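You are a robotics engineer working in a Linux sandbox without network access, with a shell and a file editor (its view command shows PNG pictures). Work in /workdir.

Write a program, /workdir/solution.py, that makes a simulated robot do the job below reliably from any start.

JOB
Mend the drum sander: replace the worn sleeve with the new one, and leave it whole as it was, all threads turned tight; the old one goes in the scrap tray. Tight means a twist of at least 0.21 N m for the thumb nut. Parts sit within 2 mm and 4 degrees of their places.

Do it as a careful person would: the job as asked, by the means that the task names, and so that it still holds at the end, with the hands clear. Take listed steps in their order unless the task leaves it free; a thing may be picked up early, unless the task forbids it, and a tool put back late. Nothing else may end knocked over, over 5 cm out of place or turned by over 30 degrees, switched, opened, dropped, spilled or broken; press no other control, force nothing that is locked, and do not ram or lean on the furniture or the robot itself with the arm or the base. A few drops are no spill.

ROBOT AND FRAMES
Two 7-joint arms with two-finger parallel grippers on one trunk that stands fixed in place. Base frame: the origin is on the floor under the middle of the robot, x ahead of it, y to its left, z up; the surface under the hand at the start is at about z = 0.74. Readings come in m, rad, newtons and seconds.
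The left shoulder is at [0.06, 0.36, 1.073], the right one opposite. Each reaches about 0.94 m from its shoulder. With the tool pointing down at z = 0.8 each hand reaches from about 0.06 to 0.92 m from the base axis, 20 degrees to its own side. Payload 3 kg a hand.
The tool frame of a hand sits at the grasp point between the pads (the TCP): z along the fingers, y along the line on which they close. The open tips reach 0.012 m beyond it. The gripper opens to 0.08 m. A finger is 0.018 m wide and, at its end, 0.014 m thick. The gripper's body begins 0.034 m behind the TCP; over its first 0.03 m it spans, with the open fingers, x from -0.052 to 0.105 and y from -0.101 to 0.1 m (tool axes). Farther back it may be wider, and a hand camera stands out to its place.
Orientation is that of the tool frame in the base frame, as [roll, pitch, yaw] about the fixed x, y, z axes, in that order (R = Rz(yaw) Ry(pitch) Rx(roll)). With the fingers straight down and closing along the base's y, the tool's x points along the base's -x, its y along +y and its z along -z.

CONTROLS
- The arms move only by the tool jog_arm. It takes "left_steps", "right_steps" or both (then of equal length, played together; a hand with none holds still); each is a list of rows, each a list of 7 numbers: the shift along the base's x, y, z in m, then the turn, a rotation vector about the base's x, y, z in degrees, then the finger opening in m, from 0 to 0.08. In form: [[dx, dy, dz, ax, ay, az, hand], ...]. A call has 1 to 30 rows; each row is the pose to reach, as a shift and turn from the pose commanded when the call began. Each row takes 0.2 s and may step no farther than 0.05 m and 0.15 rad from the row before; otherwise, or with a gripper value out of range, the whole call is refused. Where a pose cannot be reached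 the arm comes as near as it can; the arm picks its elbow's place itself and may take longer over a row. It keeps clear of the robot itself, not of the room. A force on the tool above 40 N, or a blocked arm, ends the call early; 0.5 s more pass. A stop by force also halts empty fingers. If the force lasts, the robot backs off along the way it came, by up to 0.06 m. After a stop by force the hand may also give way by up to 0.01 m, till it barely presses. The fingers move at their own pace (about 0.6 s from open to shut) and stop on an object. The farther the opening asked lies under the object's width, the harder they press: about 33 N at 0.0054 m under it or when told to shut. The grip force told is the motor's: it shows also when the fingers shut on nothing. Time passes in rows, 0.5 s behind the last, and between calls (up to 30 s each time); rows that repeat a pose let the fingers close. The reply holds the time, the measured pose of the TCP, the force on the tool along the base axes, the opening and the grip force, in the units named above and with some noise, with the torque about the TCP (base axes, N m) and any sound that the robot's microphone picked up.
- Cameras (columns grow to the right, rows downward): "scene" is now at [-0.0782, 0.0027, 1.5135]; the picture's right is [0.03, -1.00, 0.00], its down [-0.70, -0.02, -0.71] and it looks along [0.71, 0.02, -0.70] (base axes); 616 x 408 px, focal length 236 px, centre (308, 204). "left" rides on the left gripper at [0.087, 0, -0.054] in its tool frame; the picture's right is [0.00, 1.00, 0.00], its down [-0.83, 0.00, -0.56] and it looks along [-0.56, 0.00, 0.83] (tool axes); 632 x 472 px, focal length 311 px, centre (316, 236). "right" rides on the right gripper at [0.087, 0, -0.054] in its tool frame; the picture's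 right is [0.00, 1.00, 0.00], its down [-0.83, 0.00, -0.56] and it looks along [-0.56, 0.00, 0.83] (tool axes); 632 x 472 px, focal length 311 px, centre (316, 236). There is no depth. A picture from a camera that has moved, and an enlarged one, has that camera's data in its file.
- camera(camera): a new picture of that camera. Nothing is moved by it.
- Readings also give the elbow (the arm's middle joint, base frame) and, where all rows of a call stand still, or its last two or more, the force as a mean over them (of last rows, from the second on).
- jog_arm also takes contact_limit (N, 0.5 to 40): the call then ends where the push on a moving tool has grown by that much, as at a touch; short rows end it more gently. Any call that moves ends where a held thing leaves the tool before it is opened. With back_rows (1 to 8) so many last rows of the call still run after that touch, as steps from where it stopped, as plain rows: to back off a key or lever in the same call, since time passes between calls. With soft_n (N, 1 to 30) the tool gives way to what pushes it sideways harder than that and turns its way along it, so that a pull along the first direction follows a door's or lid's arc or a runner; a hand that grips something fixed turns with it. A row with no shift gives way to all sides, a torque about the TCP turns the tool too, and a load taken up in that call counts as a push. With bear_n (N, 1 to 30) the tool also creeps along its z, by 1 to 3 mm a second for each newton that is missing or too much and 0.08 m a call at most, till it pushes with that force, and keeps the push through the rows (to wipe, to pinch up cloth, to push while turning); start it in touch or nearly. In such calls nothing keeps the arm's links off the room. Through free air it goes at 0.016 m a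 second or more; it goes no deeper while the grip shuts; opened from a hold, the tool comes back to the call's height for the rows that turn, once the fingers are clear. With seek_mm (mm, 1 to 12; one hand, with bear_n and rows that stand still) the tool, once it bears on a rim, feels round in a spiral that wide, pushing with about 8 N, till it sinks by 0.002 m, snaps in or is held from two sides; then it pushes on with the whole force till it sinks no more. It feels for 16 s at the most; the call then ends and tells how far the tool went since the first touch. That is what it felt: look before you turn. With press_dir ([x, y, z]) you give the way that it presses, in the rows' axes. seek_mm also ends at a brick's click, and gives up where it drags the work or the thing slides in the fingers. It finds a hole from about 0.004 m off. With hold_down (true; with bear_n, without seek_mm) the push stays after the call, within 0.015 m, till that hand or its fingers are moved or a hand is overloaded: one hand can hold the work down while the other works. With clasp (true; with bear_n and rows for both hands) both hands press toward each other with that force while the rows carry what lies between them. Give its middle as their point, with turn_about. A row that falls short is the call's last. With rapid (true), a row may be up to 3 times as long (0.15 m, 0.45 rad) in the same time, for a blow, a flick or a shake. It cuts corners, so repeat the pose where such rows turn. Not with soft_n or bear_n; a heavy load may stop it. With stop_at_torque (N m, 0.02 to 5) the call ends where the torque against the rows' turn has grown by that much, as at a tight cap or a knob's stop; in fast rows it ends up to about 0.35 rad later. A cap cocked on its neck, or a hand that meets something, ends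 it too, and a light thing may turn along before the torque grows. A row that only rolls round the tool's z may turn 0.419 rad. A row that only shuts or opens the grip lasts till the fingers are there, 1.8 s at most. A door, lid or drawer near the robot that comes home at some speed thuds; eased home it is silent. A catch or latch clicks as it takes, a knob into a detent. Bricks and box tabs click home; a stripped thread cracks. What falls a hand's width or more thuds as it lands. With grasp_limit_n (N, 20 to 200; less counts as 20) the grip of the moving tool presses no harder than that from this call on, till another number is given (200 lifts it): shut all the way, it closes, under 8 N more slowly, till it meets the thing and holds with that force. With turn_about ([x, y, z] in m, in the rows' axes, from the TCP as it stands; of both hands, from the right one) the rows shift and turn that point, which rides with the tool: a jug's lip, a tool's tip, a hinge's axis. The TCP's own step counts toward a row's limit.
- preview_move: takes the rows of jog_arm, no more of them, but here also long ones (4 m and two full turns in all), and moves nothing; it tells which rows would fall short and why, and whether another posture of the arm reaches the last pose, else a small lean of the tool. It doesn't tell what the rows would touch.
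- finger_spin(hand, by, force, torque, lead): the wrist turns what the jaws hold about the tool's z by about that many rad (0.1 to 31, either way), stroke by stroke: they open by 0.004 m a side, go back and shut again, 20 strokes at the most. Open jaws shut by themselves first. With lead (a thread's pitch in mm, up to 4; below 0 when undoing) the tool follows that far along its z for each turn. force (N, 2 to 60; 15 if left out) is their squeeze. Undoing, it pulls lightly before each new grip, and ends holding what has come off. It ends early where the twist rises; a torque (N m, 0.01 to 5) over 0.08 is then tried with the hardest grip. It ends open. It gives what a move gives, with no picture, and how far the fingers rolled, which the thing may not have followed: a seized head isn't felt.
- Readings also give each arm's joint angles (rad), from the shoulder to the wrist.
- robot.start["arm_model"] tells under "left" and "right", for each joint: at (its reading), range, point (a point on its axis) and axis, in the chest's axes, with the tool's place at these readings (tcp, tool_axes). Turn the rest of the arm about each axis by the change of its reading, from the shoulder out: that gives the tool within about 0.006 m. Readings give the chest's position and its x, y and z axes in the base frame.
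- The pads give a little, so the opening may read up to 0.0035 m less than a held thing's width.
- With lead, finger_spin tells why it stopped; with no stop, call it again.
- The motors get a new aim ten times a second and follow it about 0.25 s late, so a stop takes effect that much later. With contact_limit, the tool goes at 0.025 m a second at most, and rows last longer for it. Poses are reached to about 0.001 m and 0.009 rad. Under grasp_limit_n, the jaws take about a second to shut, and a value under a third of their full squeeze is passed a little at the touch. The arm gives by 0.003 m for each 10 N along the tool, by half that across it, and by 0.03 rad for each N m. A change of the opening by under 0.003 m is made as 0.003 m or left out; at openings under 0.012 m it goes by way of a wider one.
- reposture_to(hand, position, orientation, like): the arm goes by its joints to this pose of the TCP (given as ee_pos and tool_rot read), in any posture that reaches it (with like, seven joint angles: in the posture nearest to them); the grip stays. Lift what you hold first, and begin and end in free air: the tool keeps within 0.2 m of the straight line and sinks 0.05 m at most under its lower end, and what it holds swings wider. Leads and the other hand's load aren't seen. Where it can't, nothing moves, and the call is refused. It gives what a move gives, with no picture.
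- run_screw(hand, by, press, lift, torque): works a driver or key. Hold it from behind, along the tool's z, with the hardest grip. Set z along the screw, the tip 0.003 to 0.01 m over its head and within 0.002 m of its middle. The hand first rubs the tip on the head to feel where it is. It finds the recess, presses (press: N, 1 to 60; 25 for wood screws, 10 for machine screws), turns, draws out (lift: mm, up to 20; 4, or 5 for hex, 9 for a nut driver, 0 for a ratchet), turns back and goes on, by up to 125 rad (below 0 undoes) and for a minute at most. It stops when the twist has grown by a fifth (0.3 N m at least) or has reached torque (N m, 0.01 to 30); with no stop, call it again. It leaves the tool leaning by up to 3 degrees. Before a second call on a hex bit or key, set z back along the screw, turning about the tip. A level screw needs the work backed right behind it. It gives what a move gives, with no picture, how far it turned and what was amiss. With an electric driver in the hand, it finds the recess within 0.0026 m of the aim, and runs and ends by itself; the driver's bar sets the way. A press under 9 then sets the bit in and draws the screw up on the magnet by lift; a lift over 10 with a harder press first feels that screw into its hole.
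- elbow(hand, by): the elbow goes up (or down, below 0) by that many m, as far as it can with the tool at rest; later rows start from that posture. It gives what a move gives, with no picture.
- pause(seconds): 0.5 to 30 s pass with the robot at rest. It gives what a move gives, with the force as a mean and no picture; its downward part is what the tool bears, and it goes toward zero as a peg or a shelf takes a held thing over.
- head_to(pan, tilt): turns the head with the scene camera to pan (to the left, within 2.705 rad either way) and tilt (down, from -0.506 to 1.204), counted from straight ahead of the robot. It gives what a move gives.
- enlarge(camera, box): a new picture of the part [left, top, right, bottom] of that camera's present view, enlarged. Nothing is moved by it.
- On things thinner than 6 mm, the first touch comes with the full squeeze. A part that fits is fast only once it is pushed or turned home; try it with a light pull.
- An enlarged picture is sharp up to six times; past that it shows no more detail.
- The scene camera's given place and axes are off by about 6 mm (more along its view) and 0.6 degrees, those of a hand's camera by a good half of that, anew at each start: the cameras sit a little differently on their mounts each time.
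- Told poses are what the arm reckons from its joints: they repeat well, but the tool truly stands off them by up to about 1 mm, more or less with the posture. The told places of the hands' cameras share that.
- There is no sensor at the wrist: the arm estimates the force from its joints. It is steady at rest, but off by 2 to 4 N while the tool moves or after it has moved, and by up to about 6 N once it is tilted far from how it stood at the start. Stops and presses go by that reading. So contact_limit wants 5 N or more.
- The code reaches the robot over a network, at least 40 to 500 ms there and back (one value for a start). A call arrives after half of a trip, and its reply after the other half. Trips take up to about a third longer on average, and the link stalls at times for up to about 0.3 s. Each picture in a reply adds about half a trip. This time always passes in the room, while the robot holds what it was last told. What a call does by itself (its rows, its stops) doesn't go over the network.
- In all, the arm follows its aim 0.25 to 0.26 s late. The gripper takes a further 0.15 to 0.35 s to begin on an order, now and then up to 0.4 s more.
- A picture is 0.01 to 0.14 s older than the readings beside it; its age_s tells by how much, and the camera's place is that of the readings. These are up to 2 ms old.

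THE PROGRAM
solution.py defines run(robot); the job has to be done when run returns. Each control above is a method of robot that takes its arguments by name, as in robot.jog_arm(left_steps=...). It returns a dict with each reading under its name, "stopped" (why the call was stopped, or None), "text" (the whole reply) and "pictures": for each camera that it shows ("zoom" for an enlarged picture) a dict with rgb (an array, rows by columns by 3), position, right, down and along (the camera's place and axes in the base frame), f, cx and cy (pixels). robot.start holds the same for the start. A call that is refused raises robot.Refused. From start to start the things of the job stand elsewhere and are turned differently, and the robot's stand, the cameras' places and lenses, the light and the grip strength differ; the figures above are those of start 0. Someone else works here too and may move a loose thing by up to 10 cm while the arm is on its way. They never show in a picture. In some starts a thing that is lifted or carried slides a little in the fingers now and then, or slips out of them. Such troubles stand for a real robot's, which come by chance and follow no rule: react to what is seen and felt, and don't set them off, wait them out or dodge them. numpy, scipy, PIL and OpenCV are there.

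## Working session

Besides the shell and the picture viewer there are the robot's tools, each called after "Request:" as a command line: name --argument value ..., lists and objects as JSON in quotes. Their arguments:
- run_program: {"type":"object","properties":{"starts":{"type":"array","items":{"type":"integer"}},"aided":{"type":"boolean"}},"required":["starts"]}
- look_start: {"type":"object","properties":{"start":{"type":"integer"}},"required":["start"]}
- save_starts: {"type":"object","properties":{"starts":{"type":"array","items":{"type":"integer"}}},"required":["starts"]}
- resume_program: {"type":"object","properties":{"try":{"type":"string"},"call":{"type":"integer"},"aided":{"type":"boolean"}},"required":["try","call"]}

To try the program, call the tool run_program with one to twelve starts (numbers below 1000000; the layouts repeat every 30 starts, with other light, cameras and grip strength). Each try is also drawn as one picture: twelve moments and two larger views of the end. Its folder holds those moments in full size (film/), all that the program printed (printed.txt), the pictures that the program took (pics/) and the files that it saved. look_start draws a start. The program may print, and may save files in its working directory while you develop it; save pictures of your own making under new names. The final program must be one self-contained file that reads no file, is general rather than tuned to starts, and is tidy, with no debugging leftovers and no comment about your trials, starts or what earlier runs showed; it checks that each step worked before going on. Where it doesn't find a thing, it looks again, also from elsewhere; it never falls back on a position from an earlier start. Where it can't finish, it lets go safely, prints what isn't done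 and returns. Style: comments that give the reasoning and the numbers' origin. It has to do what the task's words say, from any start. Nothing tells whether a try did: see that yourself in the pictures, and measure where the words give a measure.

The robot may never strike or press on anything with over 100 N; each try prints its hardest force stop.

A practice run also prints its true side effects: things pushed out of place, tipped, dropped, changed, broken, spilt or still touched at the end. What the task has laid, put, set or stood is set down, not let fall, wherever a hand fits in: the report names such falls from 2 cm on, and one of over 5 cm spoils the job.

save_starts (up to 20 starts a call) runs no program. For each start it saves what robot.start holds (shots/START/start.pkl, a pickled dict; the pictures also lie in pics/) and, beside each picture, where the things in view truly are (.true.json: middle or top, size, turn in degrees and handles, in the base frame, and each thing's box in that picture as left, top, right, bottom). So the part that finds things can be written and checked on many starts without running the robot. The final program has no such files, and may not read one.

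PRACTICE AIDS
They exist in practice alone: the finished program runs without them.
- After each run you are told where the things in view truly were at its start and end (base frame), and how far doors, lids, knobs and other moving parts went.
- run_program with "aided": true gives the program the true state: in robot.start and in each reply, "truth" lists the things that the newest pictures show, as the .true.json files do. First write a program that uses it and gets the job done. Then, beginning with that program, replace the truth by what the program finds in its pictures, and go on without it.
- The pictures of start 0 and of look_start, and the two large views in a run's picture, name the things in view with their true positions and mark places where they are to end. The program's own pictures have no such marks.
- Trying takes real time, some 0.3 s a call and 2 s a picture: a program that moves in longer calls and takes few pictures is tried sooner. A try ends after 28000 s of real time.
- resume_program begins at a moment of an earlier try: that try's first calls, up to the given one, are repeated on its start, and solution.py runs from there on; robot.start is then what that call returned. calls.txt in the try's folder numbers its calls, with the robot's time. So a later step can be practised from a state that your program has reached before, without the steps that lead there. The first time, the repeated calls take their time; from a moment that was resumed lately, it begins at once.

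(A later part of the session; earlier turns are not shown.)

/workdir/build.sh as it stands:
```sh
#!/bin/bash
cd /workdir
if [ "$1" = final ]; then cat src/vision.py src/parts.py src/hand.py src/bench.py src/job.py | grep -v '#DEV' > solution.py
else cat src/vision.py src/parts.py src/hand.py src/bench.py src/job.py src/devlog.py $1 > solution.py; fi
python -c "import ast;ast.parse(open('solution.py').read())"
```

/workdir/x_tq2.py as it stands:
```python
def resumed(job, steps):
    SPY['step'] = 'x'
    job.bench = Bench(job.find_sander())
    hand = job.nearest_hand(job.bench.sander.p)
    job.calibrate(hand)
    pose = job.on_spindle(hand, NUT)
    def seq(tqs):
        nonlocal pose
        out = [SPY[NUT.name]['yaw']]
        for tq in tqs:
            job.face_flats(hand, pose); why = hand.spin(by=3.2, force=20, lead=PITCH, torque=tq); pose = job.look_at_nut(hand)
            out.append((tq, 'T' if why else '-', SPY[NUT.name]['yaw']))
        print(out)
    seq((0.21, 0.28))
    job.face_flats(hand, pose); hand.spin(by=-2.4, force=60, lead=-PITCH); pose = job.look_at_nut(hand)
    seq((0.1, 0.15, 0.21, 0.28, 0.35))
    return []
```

Request:
run_program --starts '[320,321,322,323,324,325,326,327,328,329]'

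```text
start 320: the program ran to its end; ended at 866 s after 256 calls; force stops 0; side effects: none; picture: runs/046_start320/film.png
truly, at the start (base frame, m): new sleeve middle [0.663, -0.188, 0.775], turned -46.0 degrees; clamp washer middle [0.65, -0.005, 0.868], turned -90.0 degrees; thumb nut middle [0.65, -0.005, 0.881], turned -90.0 degrees; worn sleeve middle [0.65, -0.005, 0.831], turned -90.0 degrees; scrap tray top [0.62, 0.265, 0.744], turned -90.0 degrees; drum sander middle [0.677, -0.005, 0.813], turned -90.0 degrees; mailer leaflet middle [0.833, -0.395, 0.873], turned 90.0 degrees; scrap tray middle [0.62, 0.265, 0.755], turned -90.0 degrees; sander leaflet middle [0.81, 0.391, 0.873], turned -93.0 degrees
truly, at the end (base frame, m): new sleeve middle [0.649, -0.005, 0.831], turned -12.0 degrees; clamp washer middle [0.649, -0.005, 0.868], turned -174.0 degrees; thumb nut middle [0.648, -0.005, 0.881], turned -176.0 degrees; worn sleeve middle [0.621, 0.267, 0.779], turned -60.0 degrees; scrap tray top [0.62, 0.265, 0.744], turned -90.0 degrees; scrap tray middle [0.62, 0.265, 0.755], turned -90.0 degrees; sander leaflet middle [0.81, 0.391, 0.873], turned -93.0 degrees
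truly, parts that move: white mailer tuck flap turns from 90 (shut) to 0 (open) degrees: -0 at the start, -0 to -0 on the way, -0 at the end; white mailer lid turns from 90 (shut) to 0 (open) degrees: -0 at the start, -0 to -0 on the way, -0 at the end; white mailer left lid wing turns from 90 (shut) to 0 (open) degrees: 0 at the start, 0 to 0 on the way, 0 at the end; white mailer right lid wing turns from 90 (shut) to 0 (open) degrees: 0 at the start, 0 to 0 on the way, 0 at the end; white mailer back wall turns from 90 (shut) to 0 (open) degrees: -0 at the start, -0 to -0 on the way, -0 at the end; white mailer left back ear turns from 90 (shut) to 0 (open) degrees: 0 at the start, 0 to 0 on the way, 0 at the end; white mailer right back ear turns from 90 (shut) to 0 (open) degrees: 0 at the start, 0 to 0 on the way, 0 at the end; white mailer left inner wall turns from 90 (shut) to 0 (open) degrees: 0 at the start, 0 to 0 on the way, 0 at the end
Done: the new sleeve is on, the thumb nut is tight, and the worn sleeve is in the scrap tray.

start 321: the program ran to its end; ended at 868 s after 234 calls; force stops 0; side effects: none; picture: runs/046_start321/film.png
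truly, at the start (base frame, m): new sleeve middle [0.648, -0.146, 0.775], turned -92.0 degrees; clamp washer middle [0.7, 0.095, 0.868], turned -90.0 degrees; thumb nut middle [0.7, 0.095, 0.881], turned -90.0 degrees; worn sleeve middle [0.7, 0.095, 0.831], turned -90.0 degrees; scrap tray top [0.67, 0.365, 0.744], turned -90.0 degrees; scrap tray middle [0.67, 0.365, 0.755], turned -90.0 degrees; mailer leaflet middle [0.883, -0.295, 0.873], turned 90.0 degrees; drum sander middle [0.727, 0.095, 0.813], turned -90.0 degrees
truly, at the end (base frame, m): new sleeve middle [0.7, 0.095, 0.831], turned -91.0 degrees; clamp washer middle [0.7, 0.095, 0.868], turned -96.0 degrees; thumb nut middle [0.7, 0.095, 0.881], turned 48.0 degrees; worn sleeve middle [0.671, 0.366, 0.779], turned -45.0 degrees; scrap tray top [0.67, 0.365, 0.744], turned -90.0 degrees; scrap tray middle [0.67, 0.365, 0.755], turned -90.0 degrees
truly, parts that move: white mailer tuck flap turns from 90 (shut) to 0 (open) degrees: -0 at the start, -0 to -0 on the way, -0 at the end; white mailer lid turns from 90 (shut) to 0 (open) degrees: -0 at the start, -0 to -0 on the way, -0 at the end; white mailer left lid wing turns from 90 (shut) to 0 (open) degrees: 0 at the start, 0 to 0 on the way, 0 at the end; white mailer right lid wing turns from 90 (shut) to 0 (open) degrees: 0 at the start, 0 to 0 on the way, 0 at the end; white mailer back wall turns from 90 (shut) to 0 (open) degrees: -0 at the start, -0 to -0 on the way, -0 at the end; white mailer left back ear turns from 90 (shut) to 0 (open) degrees: 0 at the start, 0 to 0 on the way, 0 at the end; white mailer right back ear turns from 90 (shut) to 0 (open) degrees: 0 at the start, 0 to 0 on the way, 0 at the end
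Done: the new sleeve is on, the thumb nut is tight, and the worn sleeve is in the scrap tray.

start 322: the program ran to its end; ended at 826 s after 240 calls; force stops 0; side effects: none; picture: runs/046_start322/film.png
truly, at the start (base frame, m): new sleeve middle [0.492, -0.2, 0.775], turned 95.0 degrees; clamp washer middle [0.65, -0.105, 0.868], turned -90.0 degrees; thumb nut middle [0.65, -0.105, 0.881], turned -90.0 degrees; worn sleeve middle [0.65, -0.105, 0.831], turned -90.0 degrees; scrap tray top [0.62, 0.165, 0.744], turned -90.0 degrees; scrap tray middle [0.62, 0.165, 0.755], turned -90.0 degrees; drum sander middle [0.677, -0.105, 0.813], turned -90.0 degrees; sander leaflet middle [0.824, 0.294, 0.873], turned -89.0 degrees
truly, at the end (base frame, m): new sleeve middle [0.649, -0.106, 0.831], turned 95.0 degrees; clamp washer middle [0.649, -0.104, 0.868], turned -84.0 degrees; thumb nut middle [0.649, -0.105, 0.881], turned -173.0 degrees; worn sleeve middle [0.62, 0.165, 0.779], turned -60.0 degrees; scrap tray top [0.62, 0.165, 0.744], turned -90.0 degrees
truly, parts that move: white mailer tuck flap turns from 90 (shut) to 0 (open) degrees: -0 at the start, -0 to -0 on the way, -0 at the end; white mailer lid turns from 90 (shut) to 0 (open) degrees: -0 at the start, -0 to -0 on the way, -0 at the end; white mailer left lid wing turns from 90 (shut) to 0 (open) degrees: 0 at the start, 0 to 0 on the way, 0 at the end; white mailer right lid wing turns from 90 (shut) to 0 (open) degrees: 0 at the start, 0 to 0 on the way, 0 at the end; white mailer back wall turns from 90 (shut) to 0 (open) degrees: -0 at the start, -0 to -0 on the way, -0 at the end; white mailer left back ear turns from 90 (shut) to 0 (open) degrees: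 0 at the start, 0 to 0 on the way, 0 at the end; white mailer right back ear turns from 90 (shut) to 0 (open) degrees: 0 at the start, 0 to 0 on the way, 0 at the end
Done: the new sleeve is on, the thumb nut is tight, and the worn sleeve is in the scrap tray.

start 323: the program ran to its end; ended at 801 s after 251 calls; force stops 0; side effects: none; picture: runs/046_start323/film.png
truly, at the start (base frame, m): new sleeve middle [0.555, -0.216, 0.775], turned 176.0 degrees; clamp washer middle [0.65, -0.055, 0.868], turned -90.0 degrees; thumb nut middle [0.65, -0.055, 0.881], turned -90.0 degrees; worn sleeve middle [0.65, -0.055, 0.831], turned -90.0 degrees; scrap tray top [0.62, 0.215, 0.744], turned -90.0 degrees; scrap tray middle [0.62, 0.215, 0.755], turned -90.0 degrees; sander leaflet middle [0.811, 0.327, 0.873], turned -85.0 degrees; drum sander middle [0.677, -0.055, 0.813], turned -90.0 degrees; white mailer tuck flap middle [0.847, -0.025, 0.741], turned to -0.0 degrees (shut 90.0, open 0.0)
truly, at the end (base frame, m): new sleeve middle [0.65, -0.055, 0.831], turned 168.0 degrees; clamp washer middle [0.65, -0.055, 0.868], turned -24.0 degrees; thumb nut middle [0.65, -0.055, 0.881], turned 179.0 degrees; worn sleeve middle [0.62, 0.215, 0.779], turned -60.0 degrees; scrap tray top [0.62, 0.215, 0.744], turned -90.0 degrees; scrap tray middle [0.62, 0.215, 0.755], turned -90.0 degrees; sander leaflet middle [0.811, 0.327, 0.873], turned -85.0 degrees
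truly, parts that move: white mailer tuck flap turns from 90 (shut) to 0 (open) degrees: -0 at the start, -0 to -0 on the way, -0 at the end; white mailer lid turns from 90 (shut) to 0 (open) degrees: -0 at the start, -0 to -0 on the way, -0 at the end; white mailer left lid wing turns from 90 (shut) to 0 (open) degrees: 0 at the start, 0 to 0 on the way, 0 at the end; white mailer right lid wing turns from 90 (shut) to 0 (open) degrees: 0 at the start, 0 to 0 on the way, 0 at the end; white mailer back wall turns from 90 (shut) to 0 (open) degrees: -0 at the start, -0 to -0 on the way, -0 at the end; white mailer left back ear turns from 90 (shut) to 0 (open) degrees: 0 at the start, 0 to 0 on the way, 0 at the end; white mailer right back ear turns from 90 (shut) to 0 (open) degrees: 0 at the start, 0 to 0 on the way, 0 at the end
Done: the new sleeve is on, the thumb nut is tight, and the worn sleeve is in the scrap tray.

start 324: the program ran to its end; ended at 828 s after 239 calls; force stops 0; side effects: none; picture: runs/046_start324/film.png
truly, at the start (base frame, m): new sleeve middle [0.517, -0.229, 0.775], turned 123.0 degrees; clamp washer middle [0.65, -0.005, 0.868], turned -90.0 degrees; thumb nut middle [0.65, -0.005, 0.881], turned -90.0 degrees; worn sleeve middle [0.65, -0.005, 0.831], turned -90.0 degrees; scrap tray top [0.62, 0.265, 0.744], turned -90.0 degrees; scrap tray middle [0.62, 0.265, 0.755], turned -90.0 degrees; drum sander middle [0.677, -0.005, 0.813], turned -90.0 degrees; sander leaflet middle [0.84, 0.378, 0.873], turned -88.0 degrees
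truly, at the end (base frame, m): new sleeve middle [0.649, -0.005, 0.831], turned 114.0 degrees; clamp washer middle [0.649, -0.005, 0.868], turned -27.0 degrees; thumb nut middle [0.65, -0.005, 0.881], turned -131.0 degrees; worn sleeve middle [0.62, 0.264, 0.779], turned -45.0 degrees; scrap tray top [0.62, 0.265, 0.744], turned -90.0 degrees; scrap tray middle [0.62, 0.265, 0.755], turned -90.0 degrees
truly, parts that move: white mailer tuck flap turns from 90 (shut) to 0 (open) degrees: -0 at the start, -0 to -0 on the way, -0 at the end; white mailer lid turns from 90 (shut) to 0 (open) degrees: -0 at the start, -0 to -0 on the way, -0 at the end; white mailer left lid wing turns from 90 (shut) to 0 (open) degrees: 0 at the start, 0 to 0 on the way, 0 at the end; white mailer right lid wing turns from 90 (shut) to 0 (open) degrees: 0 at the start, 0 to 0 on the way, 0 at the end; white mailer back wall turns from 90 (shut) to 0 (open) degrees: -0 at the start, -0 to -0 on the way, -0 at the end; white mailer left back ear turns from 90 (shut) to 0 (open) degrees: 0 at the start, 0 to 0 on the way, 0 at the end; white mailer right back ear turns from 90 (shut) to 0 (open) degrees: 0 at the start, 0 to 0 on the way, 0 at the end
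Done: the new sleeve is on, the thumb nut is tight, and the worn sleeve is in the scrap tray.

start 325: the program ran to its end; ended at 813 s after 240 calls; force stops 0; side effects: none; picture: runs/046_start325/film.png
truly, at the start (base frame, m): new sleeve middle [0.531, -0.193, 0.775], turned 16.0 degrees; clamp washer middle [0.7, -0.055, 0.868], turned -90.0 degrees; thumb nut middle [0.7, -0.055, 0.881], turned -90.0 degrees; worn sleeve middle [0.7, -0.055, 0.831], turned -90.0 degrees; scrap tray top [0.67, 0.215, 0.744], turned -90.0 degrees; scrap tray middle [0.67, 0.215, 0.755], turned -90.0 degrees; sander leaflet middle [0.908, 0.335, 0.873], turned -86.0 degrees; drum sander middle [0.727, -0.055, 0.813], turned -90.0 degrees
truly, at the end (base frame, m): new sleeve middle [0.7, -0.055, 0.831], turned 11.0 degrees; clamp washer middle [0.7, -0.055, 0.868], turned -90.0 degrees; thumb nut middle [0.7, -0.055, 0.881], turned -120.0 degrees; worn sleeve middle [0.671, 0.215, 0.779], turned -60.0 degrees; scrap tray top [0.67, 0.215, 0.744], turned -90.0 degrees; scrap tray middle [0.67, 0.215, 0.755], turned -90.0 degrees
truly, parts that move: white mailer tuck flap turns from 90 (shut) to 0 (open) degrees: -0 at the start, -0 to -0 on the way, -0 at the end; white mailer lid turns from 90 (shut) to 0 (open) degrees: -0 at the start, -0 to -0 on the way, -0 at the end; white mailer left lid wing turns from 90 (shut) to 0 (open) degrees: 0 at the start, 0 to 0 on the way, 0 at the end; white mailer right lid wing turns from 90 (shut) to 0 (open) degrees: 0 at the start, 0 to 0 on the way, 0 at the end; white mailer back wall turns from 90 (shut) to 0 (open) degrees: -0 at the start, -0 to -0 on the way, -0 at the end; white mailer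 left back ear turns from 90 (shut) to 0 (open) degrees: 0 at the start, 0 to 0 on the way, 0 at the end; white mailer right back ear turns from 90 (shut) to 0 (open) degrees: 0 at the start, 0 to 0 on the way, 0 at the end
Done: the new sleeve is on, the thumb nut is tight, and the worn sleeve is in the scrap tray.

start 326: the program ran to its end; ended at 822 s after 256 calls; force stops 0; side effects: none; picture: runs/046_start326/film.png
truly, at the start (base frame, m): new sleeve middle [0.6, -0.201, 0.775], turned -101.0 degrees; clamp washer middle [0.7, -0.055, 0.868], turned -90.0 degrees; thumb nut middle [0.7, -0.055, 0.881], turned -90.0 degrees; worn sleeve middle [0.7, -0.055, 0.831], turned -90.0 degrees; scrap tray top [0.67, 0.215, 0.744], turned -90.0 degrees; scrap tray middle [0.67, 0.215, 0.755], turned -90.0 degrees; sander leaflet middle [0.908, 0.329, 0.873], turned -84.0 degrees; drum sander middle [0.727, -0.055, 0.813], turned -90.0 degrees
truly, at the end (base frame, m): new sleeve middle [0.699, -0.055, 0.831], turned -106.0 degrees; clamp washer middle [0.7, -0.055, 0.868], turned -24.0 degrees; thumb nut middle [0.7, -0.055, 0.881], turned -158.0 degrees; worn sleeve middle [0.671, 0.215, 0.779], turned -60.0 degrees; scrap tray top [0.67, 0.215, 0.744], turned -90.0 degrees; scrap tray middle [0.67, 0.215, 0.755], turned -90.0 degrees
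truly, parts that move: white mailer tuck flap turns from 90 (shut) to 0 (open) degrees: -0 at the start, -0 to -0 on the way, -0 at the end; white mailer lid turns from 90 (shut) to 0 (open) degrees: -0 at the start, -0 to -0 on the way, -0 at the end; white mailer left lid wing turns from 90 (shut) to 0 (open) degrees: 0 at the start, 0 to 0 on the way, 0 at the end; white mailer right lid wing turns from 90 (shut) to 0 (open) degrees: 0 at the start, 0 to 0 on the way, 0 at the end; white mailer back wall turns from 90 (shut) to 0 (open) degrees: -0 at the start, -0 to -0 on the way, -0 at the end; white mailer left back ear turns from 90 (shut) to 0 (open) degrees: 0 at the start, 0 to 0 on the way, 0 at the end; white mailer right back ear turns from 90 (shut) to 0 (open) degrees: 0 at the start, 0 to 0 on the way, 0 at the end
Trouble: the thumb nut is no longer where it was
Done: the new sleeve is on, the thumb nut is tight, and the worn sleeve is in the scrap tray.

start 327: the program ran to its end; ended at 822 s after 259 calls; force stops 0; side effects: none; picture: runs/046_start327/film.png
truly, at the start (base frame, m): new sleeve middle [0.638, -0.217, 0.775], turned 136.0 degrees; clamp washer middle [0.7, -0.055, 0.868], turned -90.0 degrees; thumb nut middle [0.7, -0.055, 0.881], turned -90.0 degrees; worn sleeve middle [0.7, -0.055, 0.831], turned -90.0 degrees; scrap tray top [0.67, 0.215, 0.744], turned -90.0 degrees; scrap tray middle [0.67, 0.215, 0.755], turned -90.0 degrees; sander leaflet middle [0.878, 0.33, 0.873], turned -90.0 degrees; drum sander middle [0.727, -0.055, 0.813], turned -90.0 degrees
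truly, at the end (base frame, m): new sleeve middle [0.7, -0.055, 0.831], turned 123.0 degrees; clamp washer middle [0.7, -0.054, 0.868], turned -96.0 degrees; thumb nut middle [0.7, -0.055, 0.881], turned -134.0 degrees; worn sleeve middle [0.671, 0.215, 0.779], turned -59.0 degrees; scrap tray top [0.67, 0.215, 0.744], turned -90.0 degrees; scrap tray middle [0.67, 0.215, 0.755], turned -90.0 degrees
truly, parts that move: white mailer tuck flap turns from 90 (shut) to 0 (open) degrees: -0 at the start, -0 to -0 on the way, -0 at the end; white mailer lid turns from 90 (shut) to 0 (open) degrees: -0 at the start, -0 to -0 on the way, -0 at the end; white mailer left lid wing turns from 90 (shut) to 0 (open) degrees: 0 at the start, 0 to 0 on the way, 0 at the end; white mailer right lid wing turns from 90 (shut) to 0 (open) degrees: 0 at the start, 0 to 0 on the way, 0 at the end; white mailer back wall turns from 90 (shut) to 0 (open) degrees: -0 at the start, -0 to -0 on the way, -0 at the end; white mailer left back ear turns from 90 (shut) to 0 (open) degrees: 0 at the start, 0 to 0 on the way, 0 at the end; white mailer right back ear turns from 90 (shut) to 0 (open) degrees: 0 at the start, 0 to 0 on the way, 0 at the end
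Done: the new sleeve is on, the thumb nut is tight, and the worn sleeve is in the scrap tray.

start 328: the program ran to its end; ended at 803 s after 239 calls; force stops 0; side effects: none; picture: runs/046_start328/film.png
truly, at the start (base frame, m): new sleeve middle [0.585, -0.197, 0.775], turned -82.0 degrees; clamp washer middle [0.7, -0.055, 0.868], turned -90.0 degrees; thumb nut middle [0.7, -0.055, 0.881], turned -90.0 degrees; worn sleeve middle [0.7, -0.055, 0.831], turned -90.0 degrees; scrap tray top [0.67, 0.215, 0.744], turned -90.0 degrees; scrap tray middle [0.67, 0.215, 0.755], turned -90.0 degrees; sander leaflet middle [0.855, 0.342, 0.873], turned -92.0 degrees; drum sander middle [0.727, -0.055, 0.813], turned -90.0 degrees
truly, at the end (base frame, m): new sleeve middle [0.699, -0.054, 0.831], turned -87.0 degrees; clamp washer middle [0.7, -0.054, 0.868], turned -1.0 degrees; thumb nut middle [0.699, -0.055, 0.881], turned -149.0 degrees; worn sleeve middle [0.67, 0.214, 0.779], turned -61.0 degrees; scrap tray top [0.67, 0.215, 0.744], turned -90.0 degrees; scrap tray middle [0.67, 0.215, 0.755], turned -90.0 degrees
truly, parts that move: white mailer tuck flap turns from 90 (shut) to 0 (open) degrees: -0 at the start, -0 to -0 on the way, -0 at the end; white mailer lid turns from 90 (shut) to 0 (open) degrees: -0 at the start, -0 to -0 on the way, -0 at the end; white mailer left lid wing turns from 90 (shut) to 0 (open) degrees: 0 at the start, 0 to 0 on the way, 0 at the end; white mailer right lid wing turns from 90 (shut) to 0 (open) degrees: 0 at the start, 0 to 0 on the way, 0 at the end; white mailer back wall turns from 90 (shut) to 0 (open) degrees: -0 at the start, -0 to -0 on the way, -0 at the end; white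 mailer left back ear turns from 90 (shut) to 0 (open) degrees: 0 at the start, 0 to 0 on the way, 0 at the end; white mailer right back ear turns from 90 (shut) to 0 (open) degrees: 0 at the start, 0 to 0 on the way, 0 at the end; white mailer left inner wall turns from 90 (shut) to 0 (open) degrees: 0 at the start, 0 to 0 on the way, 0 at the end
Done: the new sleeve is on, the thumb nut is tight, and the worn sleeve is in the scrap tray.

start 329: the program ran to its end; ended at 828 s after 234 calls; force stops 0; side effects: none; picture: runs/046_start329/film.png
truly, at the start (base frame, m): new sleeve middle [0.669, -0.2, 0.775], turned 14.0 degrees; clamp washer middle [0.7, 0.045, 0.868], turned -90.0 degrees; thumb nut middle [0.7, 0.045, 0.881], turned -90.0 degrees; worn sleeve middle [0.7, 0.045, 0.831], turned -90.0 degrees; scrap tray top [0.67, 0.315, 0.744], turned -90.0 degrees; scrap tray middle [0.67, 0.315, 0.755], turned -90.0 degrees; drum sander middle [0.727, 0.045, 0.813], turned -90.0 degrees
truly, at the end (base frame, m): new sleeve middle [0.699, 0.046, 0.831], turned 31.0 degrees; clamp washer middle [0.699, 0.046, 0.868], turned 154.0 degrees; thumb nut middle [0.699, 0.045, 0.881], turned -177.0 degrees; worn sleeve middle [0.67, 0.315, 0.779], turned -60.0 degrees; scrap tray top [0.67, 0.315, 0.744], turned -90.0 degrees; scrap tray middle [0.67, 0.315, 0.755], turned -90.0 degrees
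truly, parts that move: white mailer tuck flap turns from 90 (shut) to 0 (open) degrees: -0 at the start, -0 to -0 on the way, -0 at the end; white mailer lid turns from 90 (shut) to 0 (open) degrees: -0 at the start, -0 to -0 on the way, -0 at the end; white mailer left lid wing turns from 90 (shut) to 0 (open) degrees: 0 at the start, 0 to 0 on the way, 0 at the end; white mailer right lid wing turns from 90 (shut) to 0 (open) degrees: 0 at the start, 0 to 0 on the way, 0 at the end; white mailer back wall turns from 90 (shut) to 0 (open) degrees: -0 at the start, -0 to -0 on the way, -0 at the end; white mailer left back ear turns from 90 (shut) to 0 (open) degrees: 0 at the start, 0 to 0 on the way, 0 at the end; white mailer right back ear turns from 90 (shut) to 0 (open) degrees: 0 at the start, 0 to 0 on the way, 0 at the end
Done: the new sleeve is on, the thumb nut is tight, and the worn sleeve is in the scrap tray.
```

```bash
cd /workdir && cmp solution.py final_043.py && grep -n finger_spin runs/046_start321/calls.txt | cut -c1-80; ./build.sh x_tq2.py; tail -20 solution.py | head -5
```

```text
46:46 183.1 s finger_spin
51:51 255.6 s finger_spin
56:56 327.4 s finger_spin
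61:61 341.9 s finger_spin
208:208 722.3 s finger_spin
217:217 806.2 s finger_spin
224:224 837.2 s finger_spin
229:229 857.3 s finger_spin
def prelude(job, steps):
    job.let_go()
    return steps
def resumed(job, steps):
    SPY['step'] = 'x'
```

Request:
resume_program --try "runs/046_start321" --call 234 --aided true

```text
start 321: the program ran to its end; ended at 1110 s after 82 calls; force stops 0; side effects: none; picture: runs/047_start321/film.png
truly, at the start (base frame, m): new sleeve middle [0.648, -0.146, 0.775], turned -92.0 degrees; clamp washer middle [0.7, 0.095, 0.868], turned -90.0 degrees; thumb nut middle [0.7, 0.095, 0.881], turned -90.0 degrees; worn sleeve middle [0.7, 0.095, 0.831], turned -90.0 degrees; scrap tray top [0.67, 0.365, 0.744], turned -90.0 degrees; scrap tray middle [0.67, 0.365, 0.755], turned -90.0 degrees; mailer leaflet middle [0.883, -0.295, 0.873], turned 90.0 degrees; drum sander middle [0.727, 0.095, 0.813], turned -90.0 degrees
truly, at the end (base frame, m): new sleeve middle [0.7, 0.095, 0.831], turned -91.0 degrees; clamp washer middle [0.699, 0.095, 0.868], turned -96.0 degrees; thumb nut middle [0.699, 0.095, 0.881], turned 56.0 degrees; worn sleeve middle [0.671, 0.366, 0.779], turned -45.0 degrees; scrap tray top [0.67, 0.365, 0.744], turned -90.0 degrees; drum sander middle [0.726, 0.095, 0.813], turned -90.0 degrees; white mailer tuck flap middle [0.897, 0.125, 0.741], turned to -0.0 degrees (shut 90.0, open 0.0); scrap tray middle [0.67, 0.365, 0.755], turned -90.0 degrees; white mailer lid middle [0.978, 0.125, 0.741], turned to -0.0 degrees (shut 90.0, open 0.0); white mailer left lid wing middle [0.976, 0.023, 0.741], turned to 0.0 degrees (shut 90.0, open 0.0); white mailer right lid wing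 middle [0.976, 0.228, 0.741], turned to 0.0 degrees (shut 90.0, open 0.0); white mailer back wall middle [1.062, 0.125, 0.741], turned to -0.0 degrees (shut 90.0, open 0.0); white mailer left back ear middle [1.064, 0.011, 0.741], turned to 0.0 degrees (shut 90.0, open 0.0); white mailer right back ear middle [1.064, 0.24, 0.741], turned to 0.0 degrees (shut 90.0, open 0.0); mailer leaflet middle [0.883, -0.295, 0.873], turned 90.0 degrees
truly, parts that move: white mailer tuck flap turns from 90 (shut) to 0 (open) degrees: -0 at the start, -0 to -0 on the way, -0 at the end; white mailer lid turns from 90 (shut) to 0 (open) degrees: -0 at the start, -0 to -0 on the way, -0 at the end; white mailer left lid wing turns from 90 (shut) to 0 (open) degrees: 0 at the start, 0 to 0 on the way, 0 at the end; white mailer right lid wing turns from 90 (shut) to 0 (open) degrees: 0 at the start, 0 to 0 on the way, 0 at the end; white mailer back wall turns from 90 (shut) to 0 (open) degrees: -0 at the start, -0 to -0 on the way, -0 at the end; white mailer left back ear turns from 90 (shut) to 0 (open) degrees: 0 at the start, 0 to 0 on the way, 0 at the end; white mailer right back ear turns from 90 (shut) to 0 (open) degrees: 0 at the start, 0 to 0 on the way, 0 at the end
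[48.0, (0.21, 'T', 57.0), (0.28, 'T', 54.0)]
[-169.0, (0.1, 'T', 124.0), (0.15, 'T', 96.0), (0.21, 'T', 73.0), (0.28, 'T', 61.0), (0.35, 'T', 56.0)]
Done: the new sleeve is on, the thumb nut is tight, and the worn sleeve is in the scrap tray.
```

```bash
cd /workdir && cp final_043.py solution.py && cmp solution.py runs/046_start321/solution.py && echo "tested version restored"
```

```text
tested version restored
```

View /workdir/runs/046_start321/film.png

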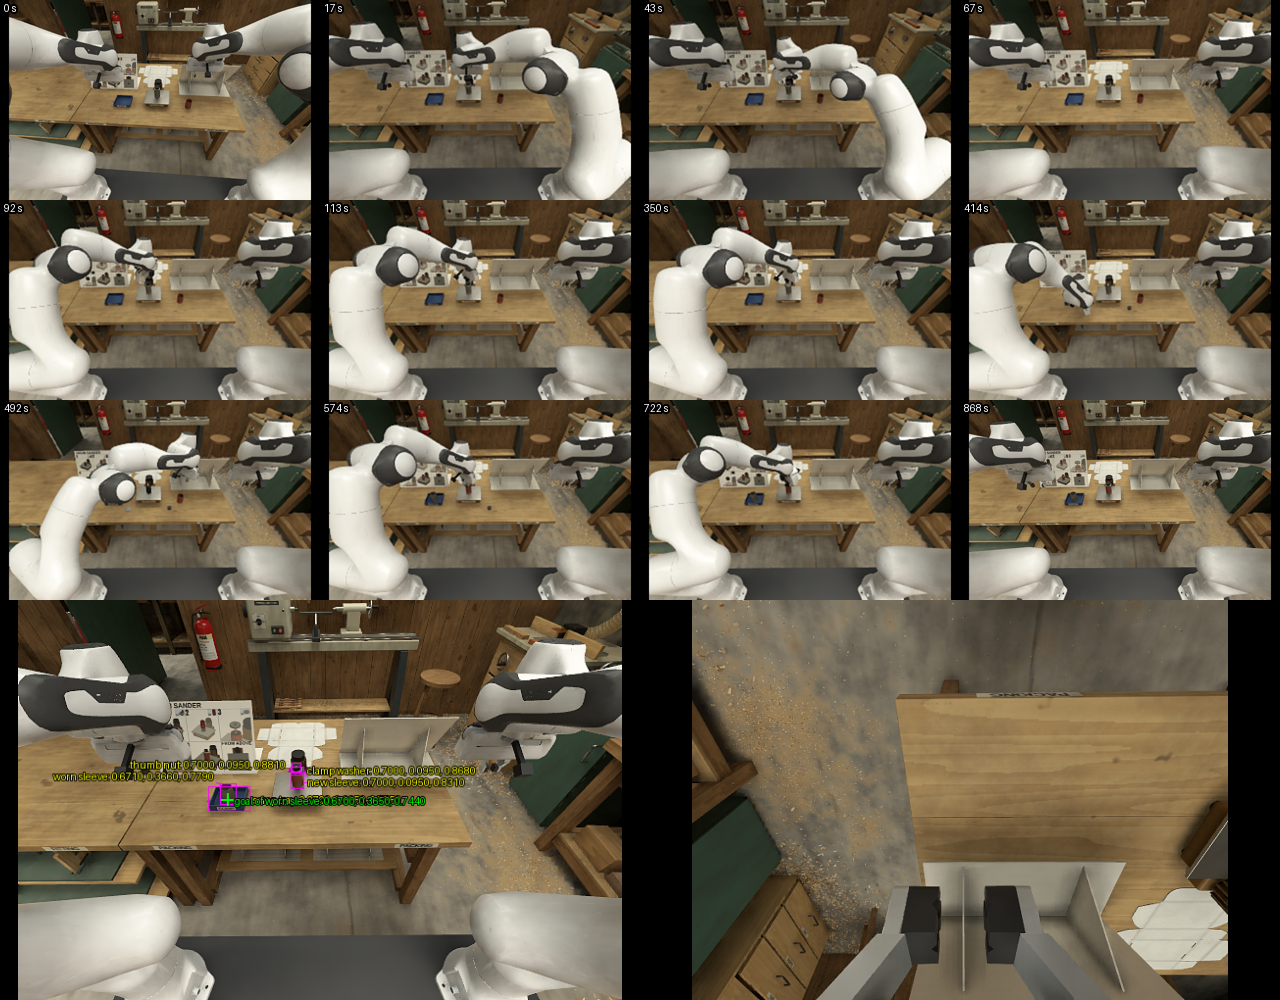

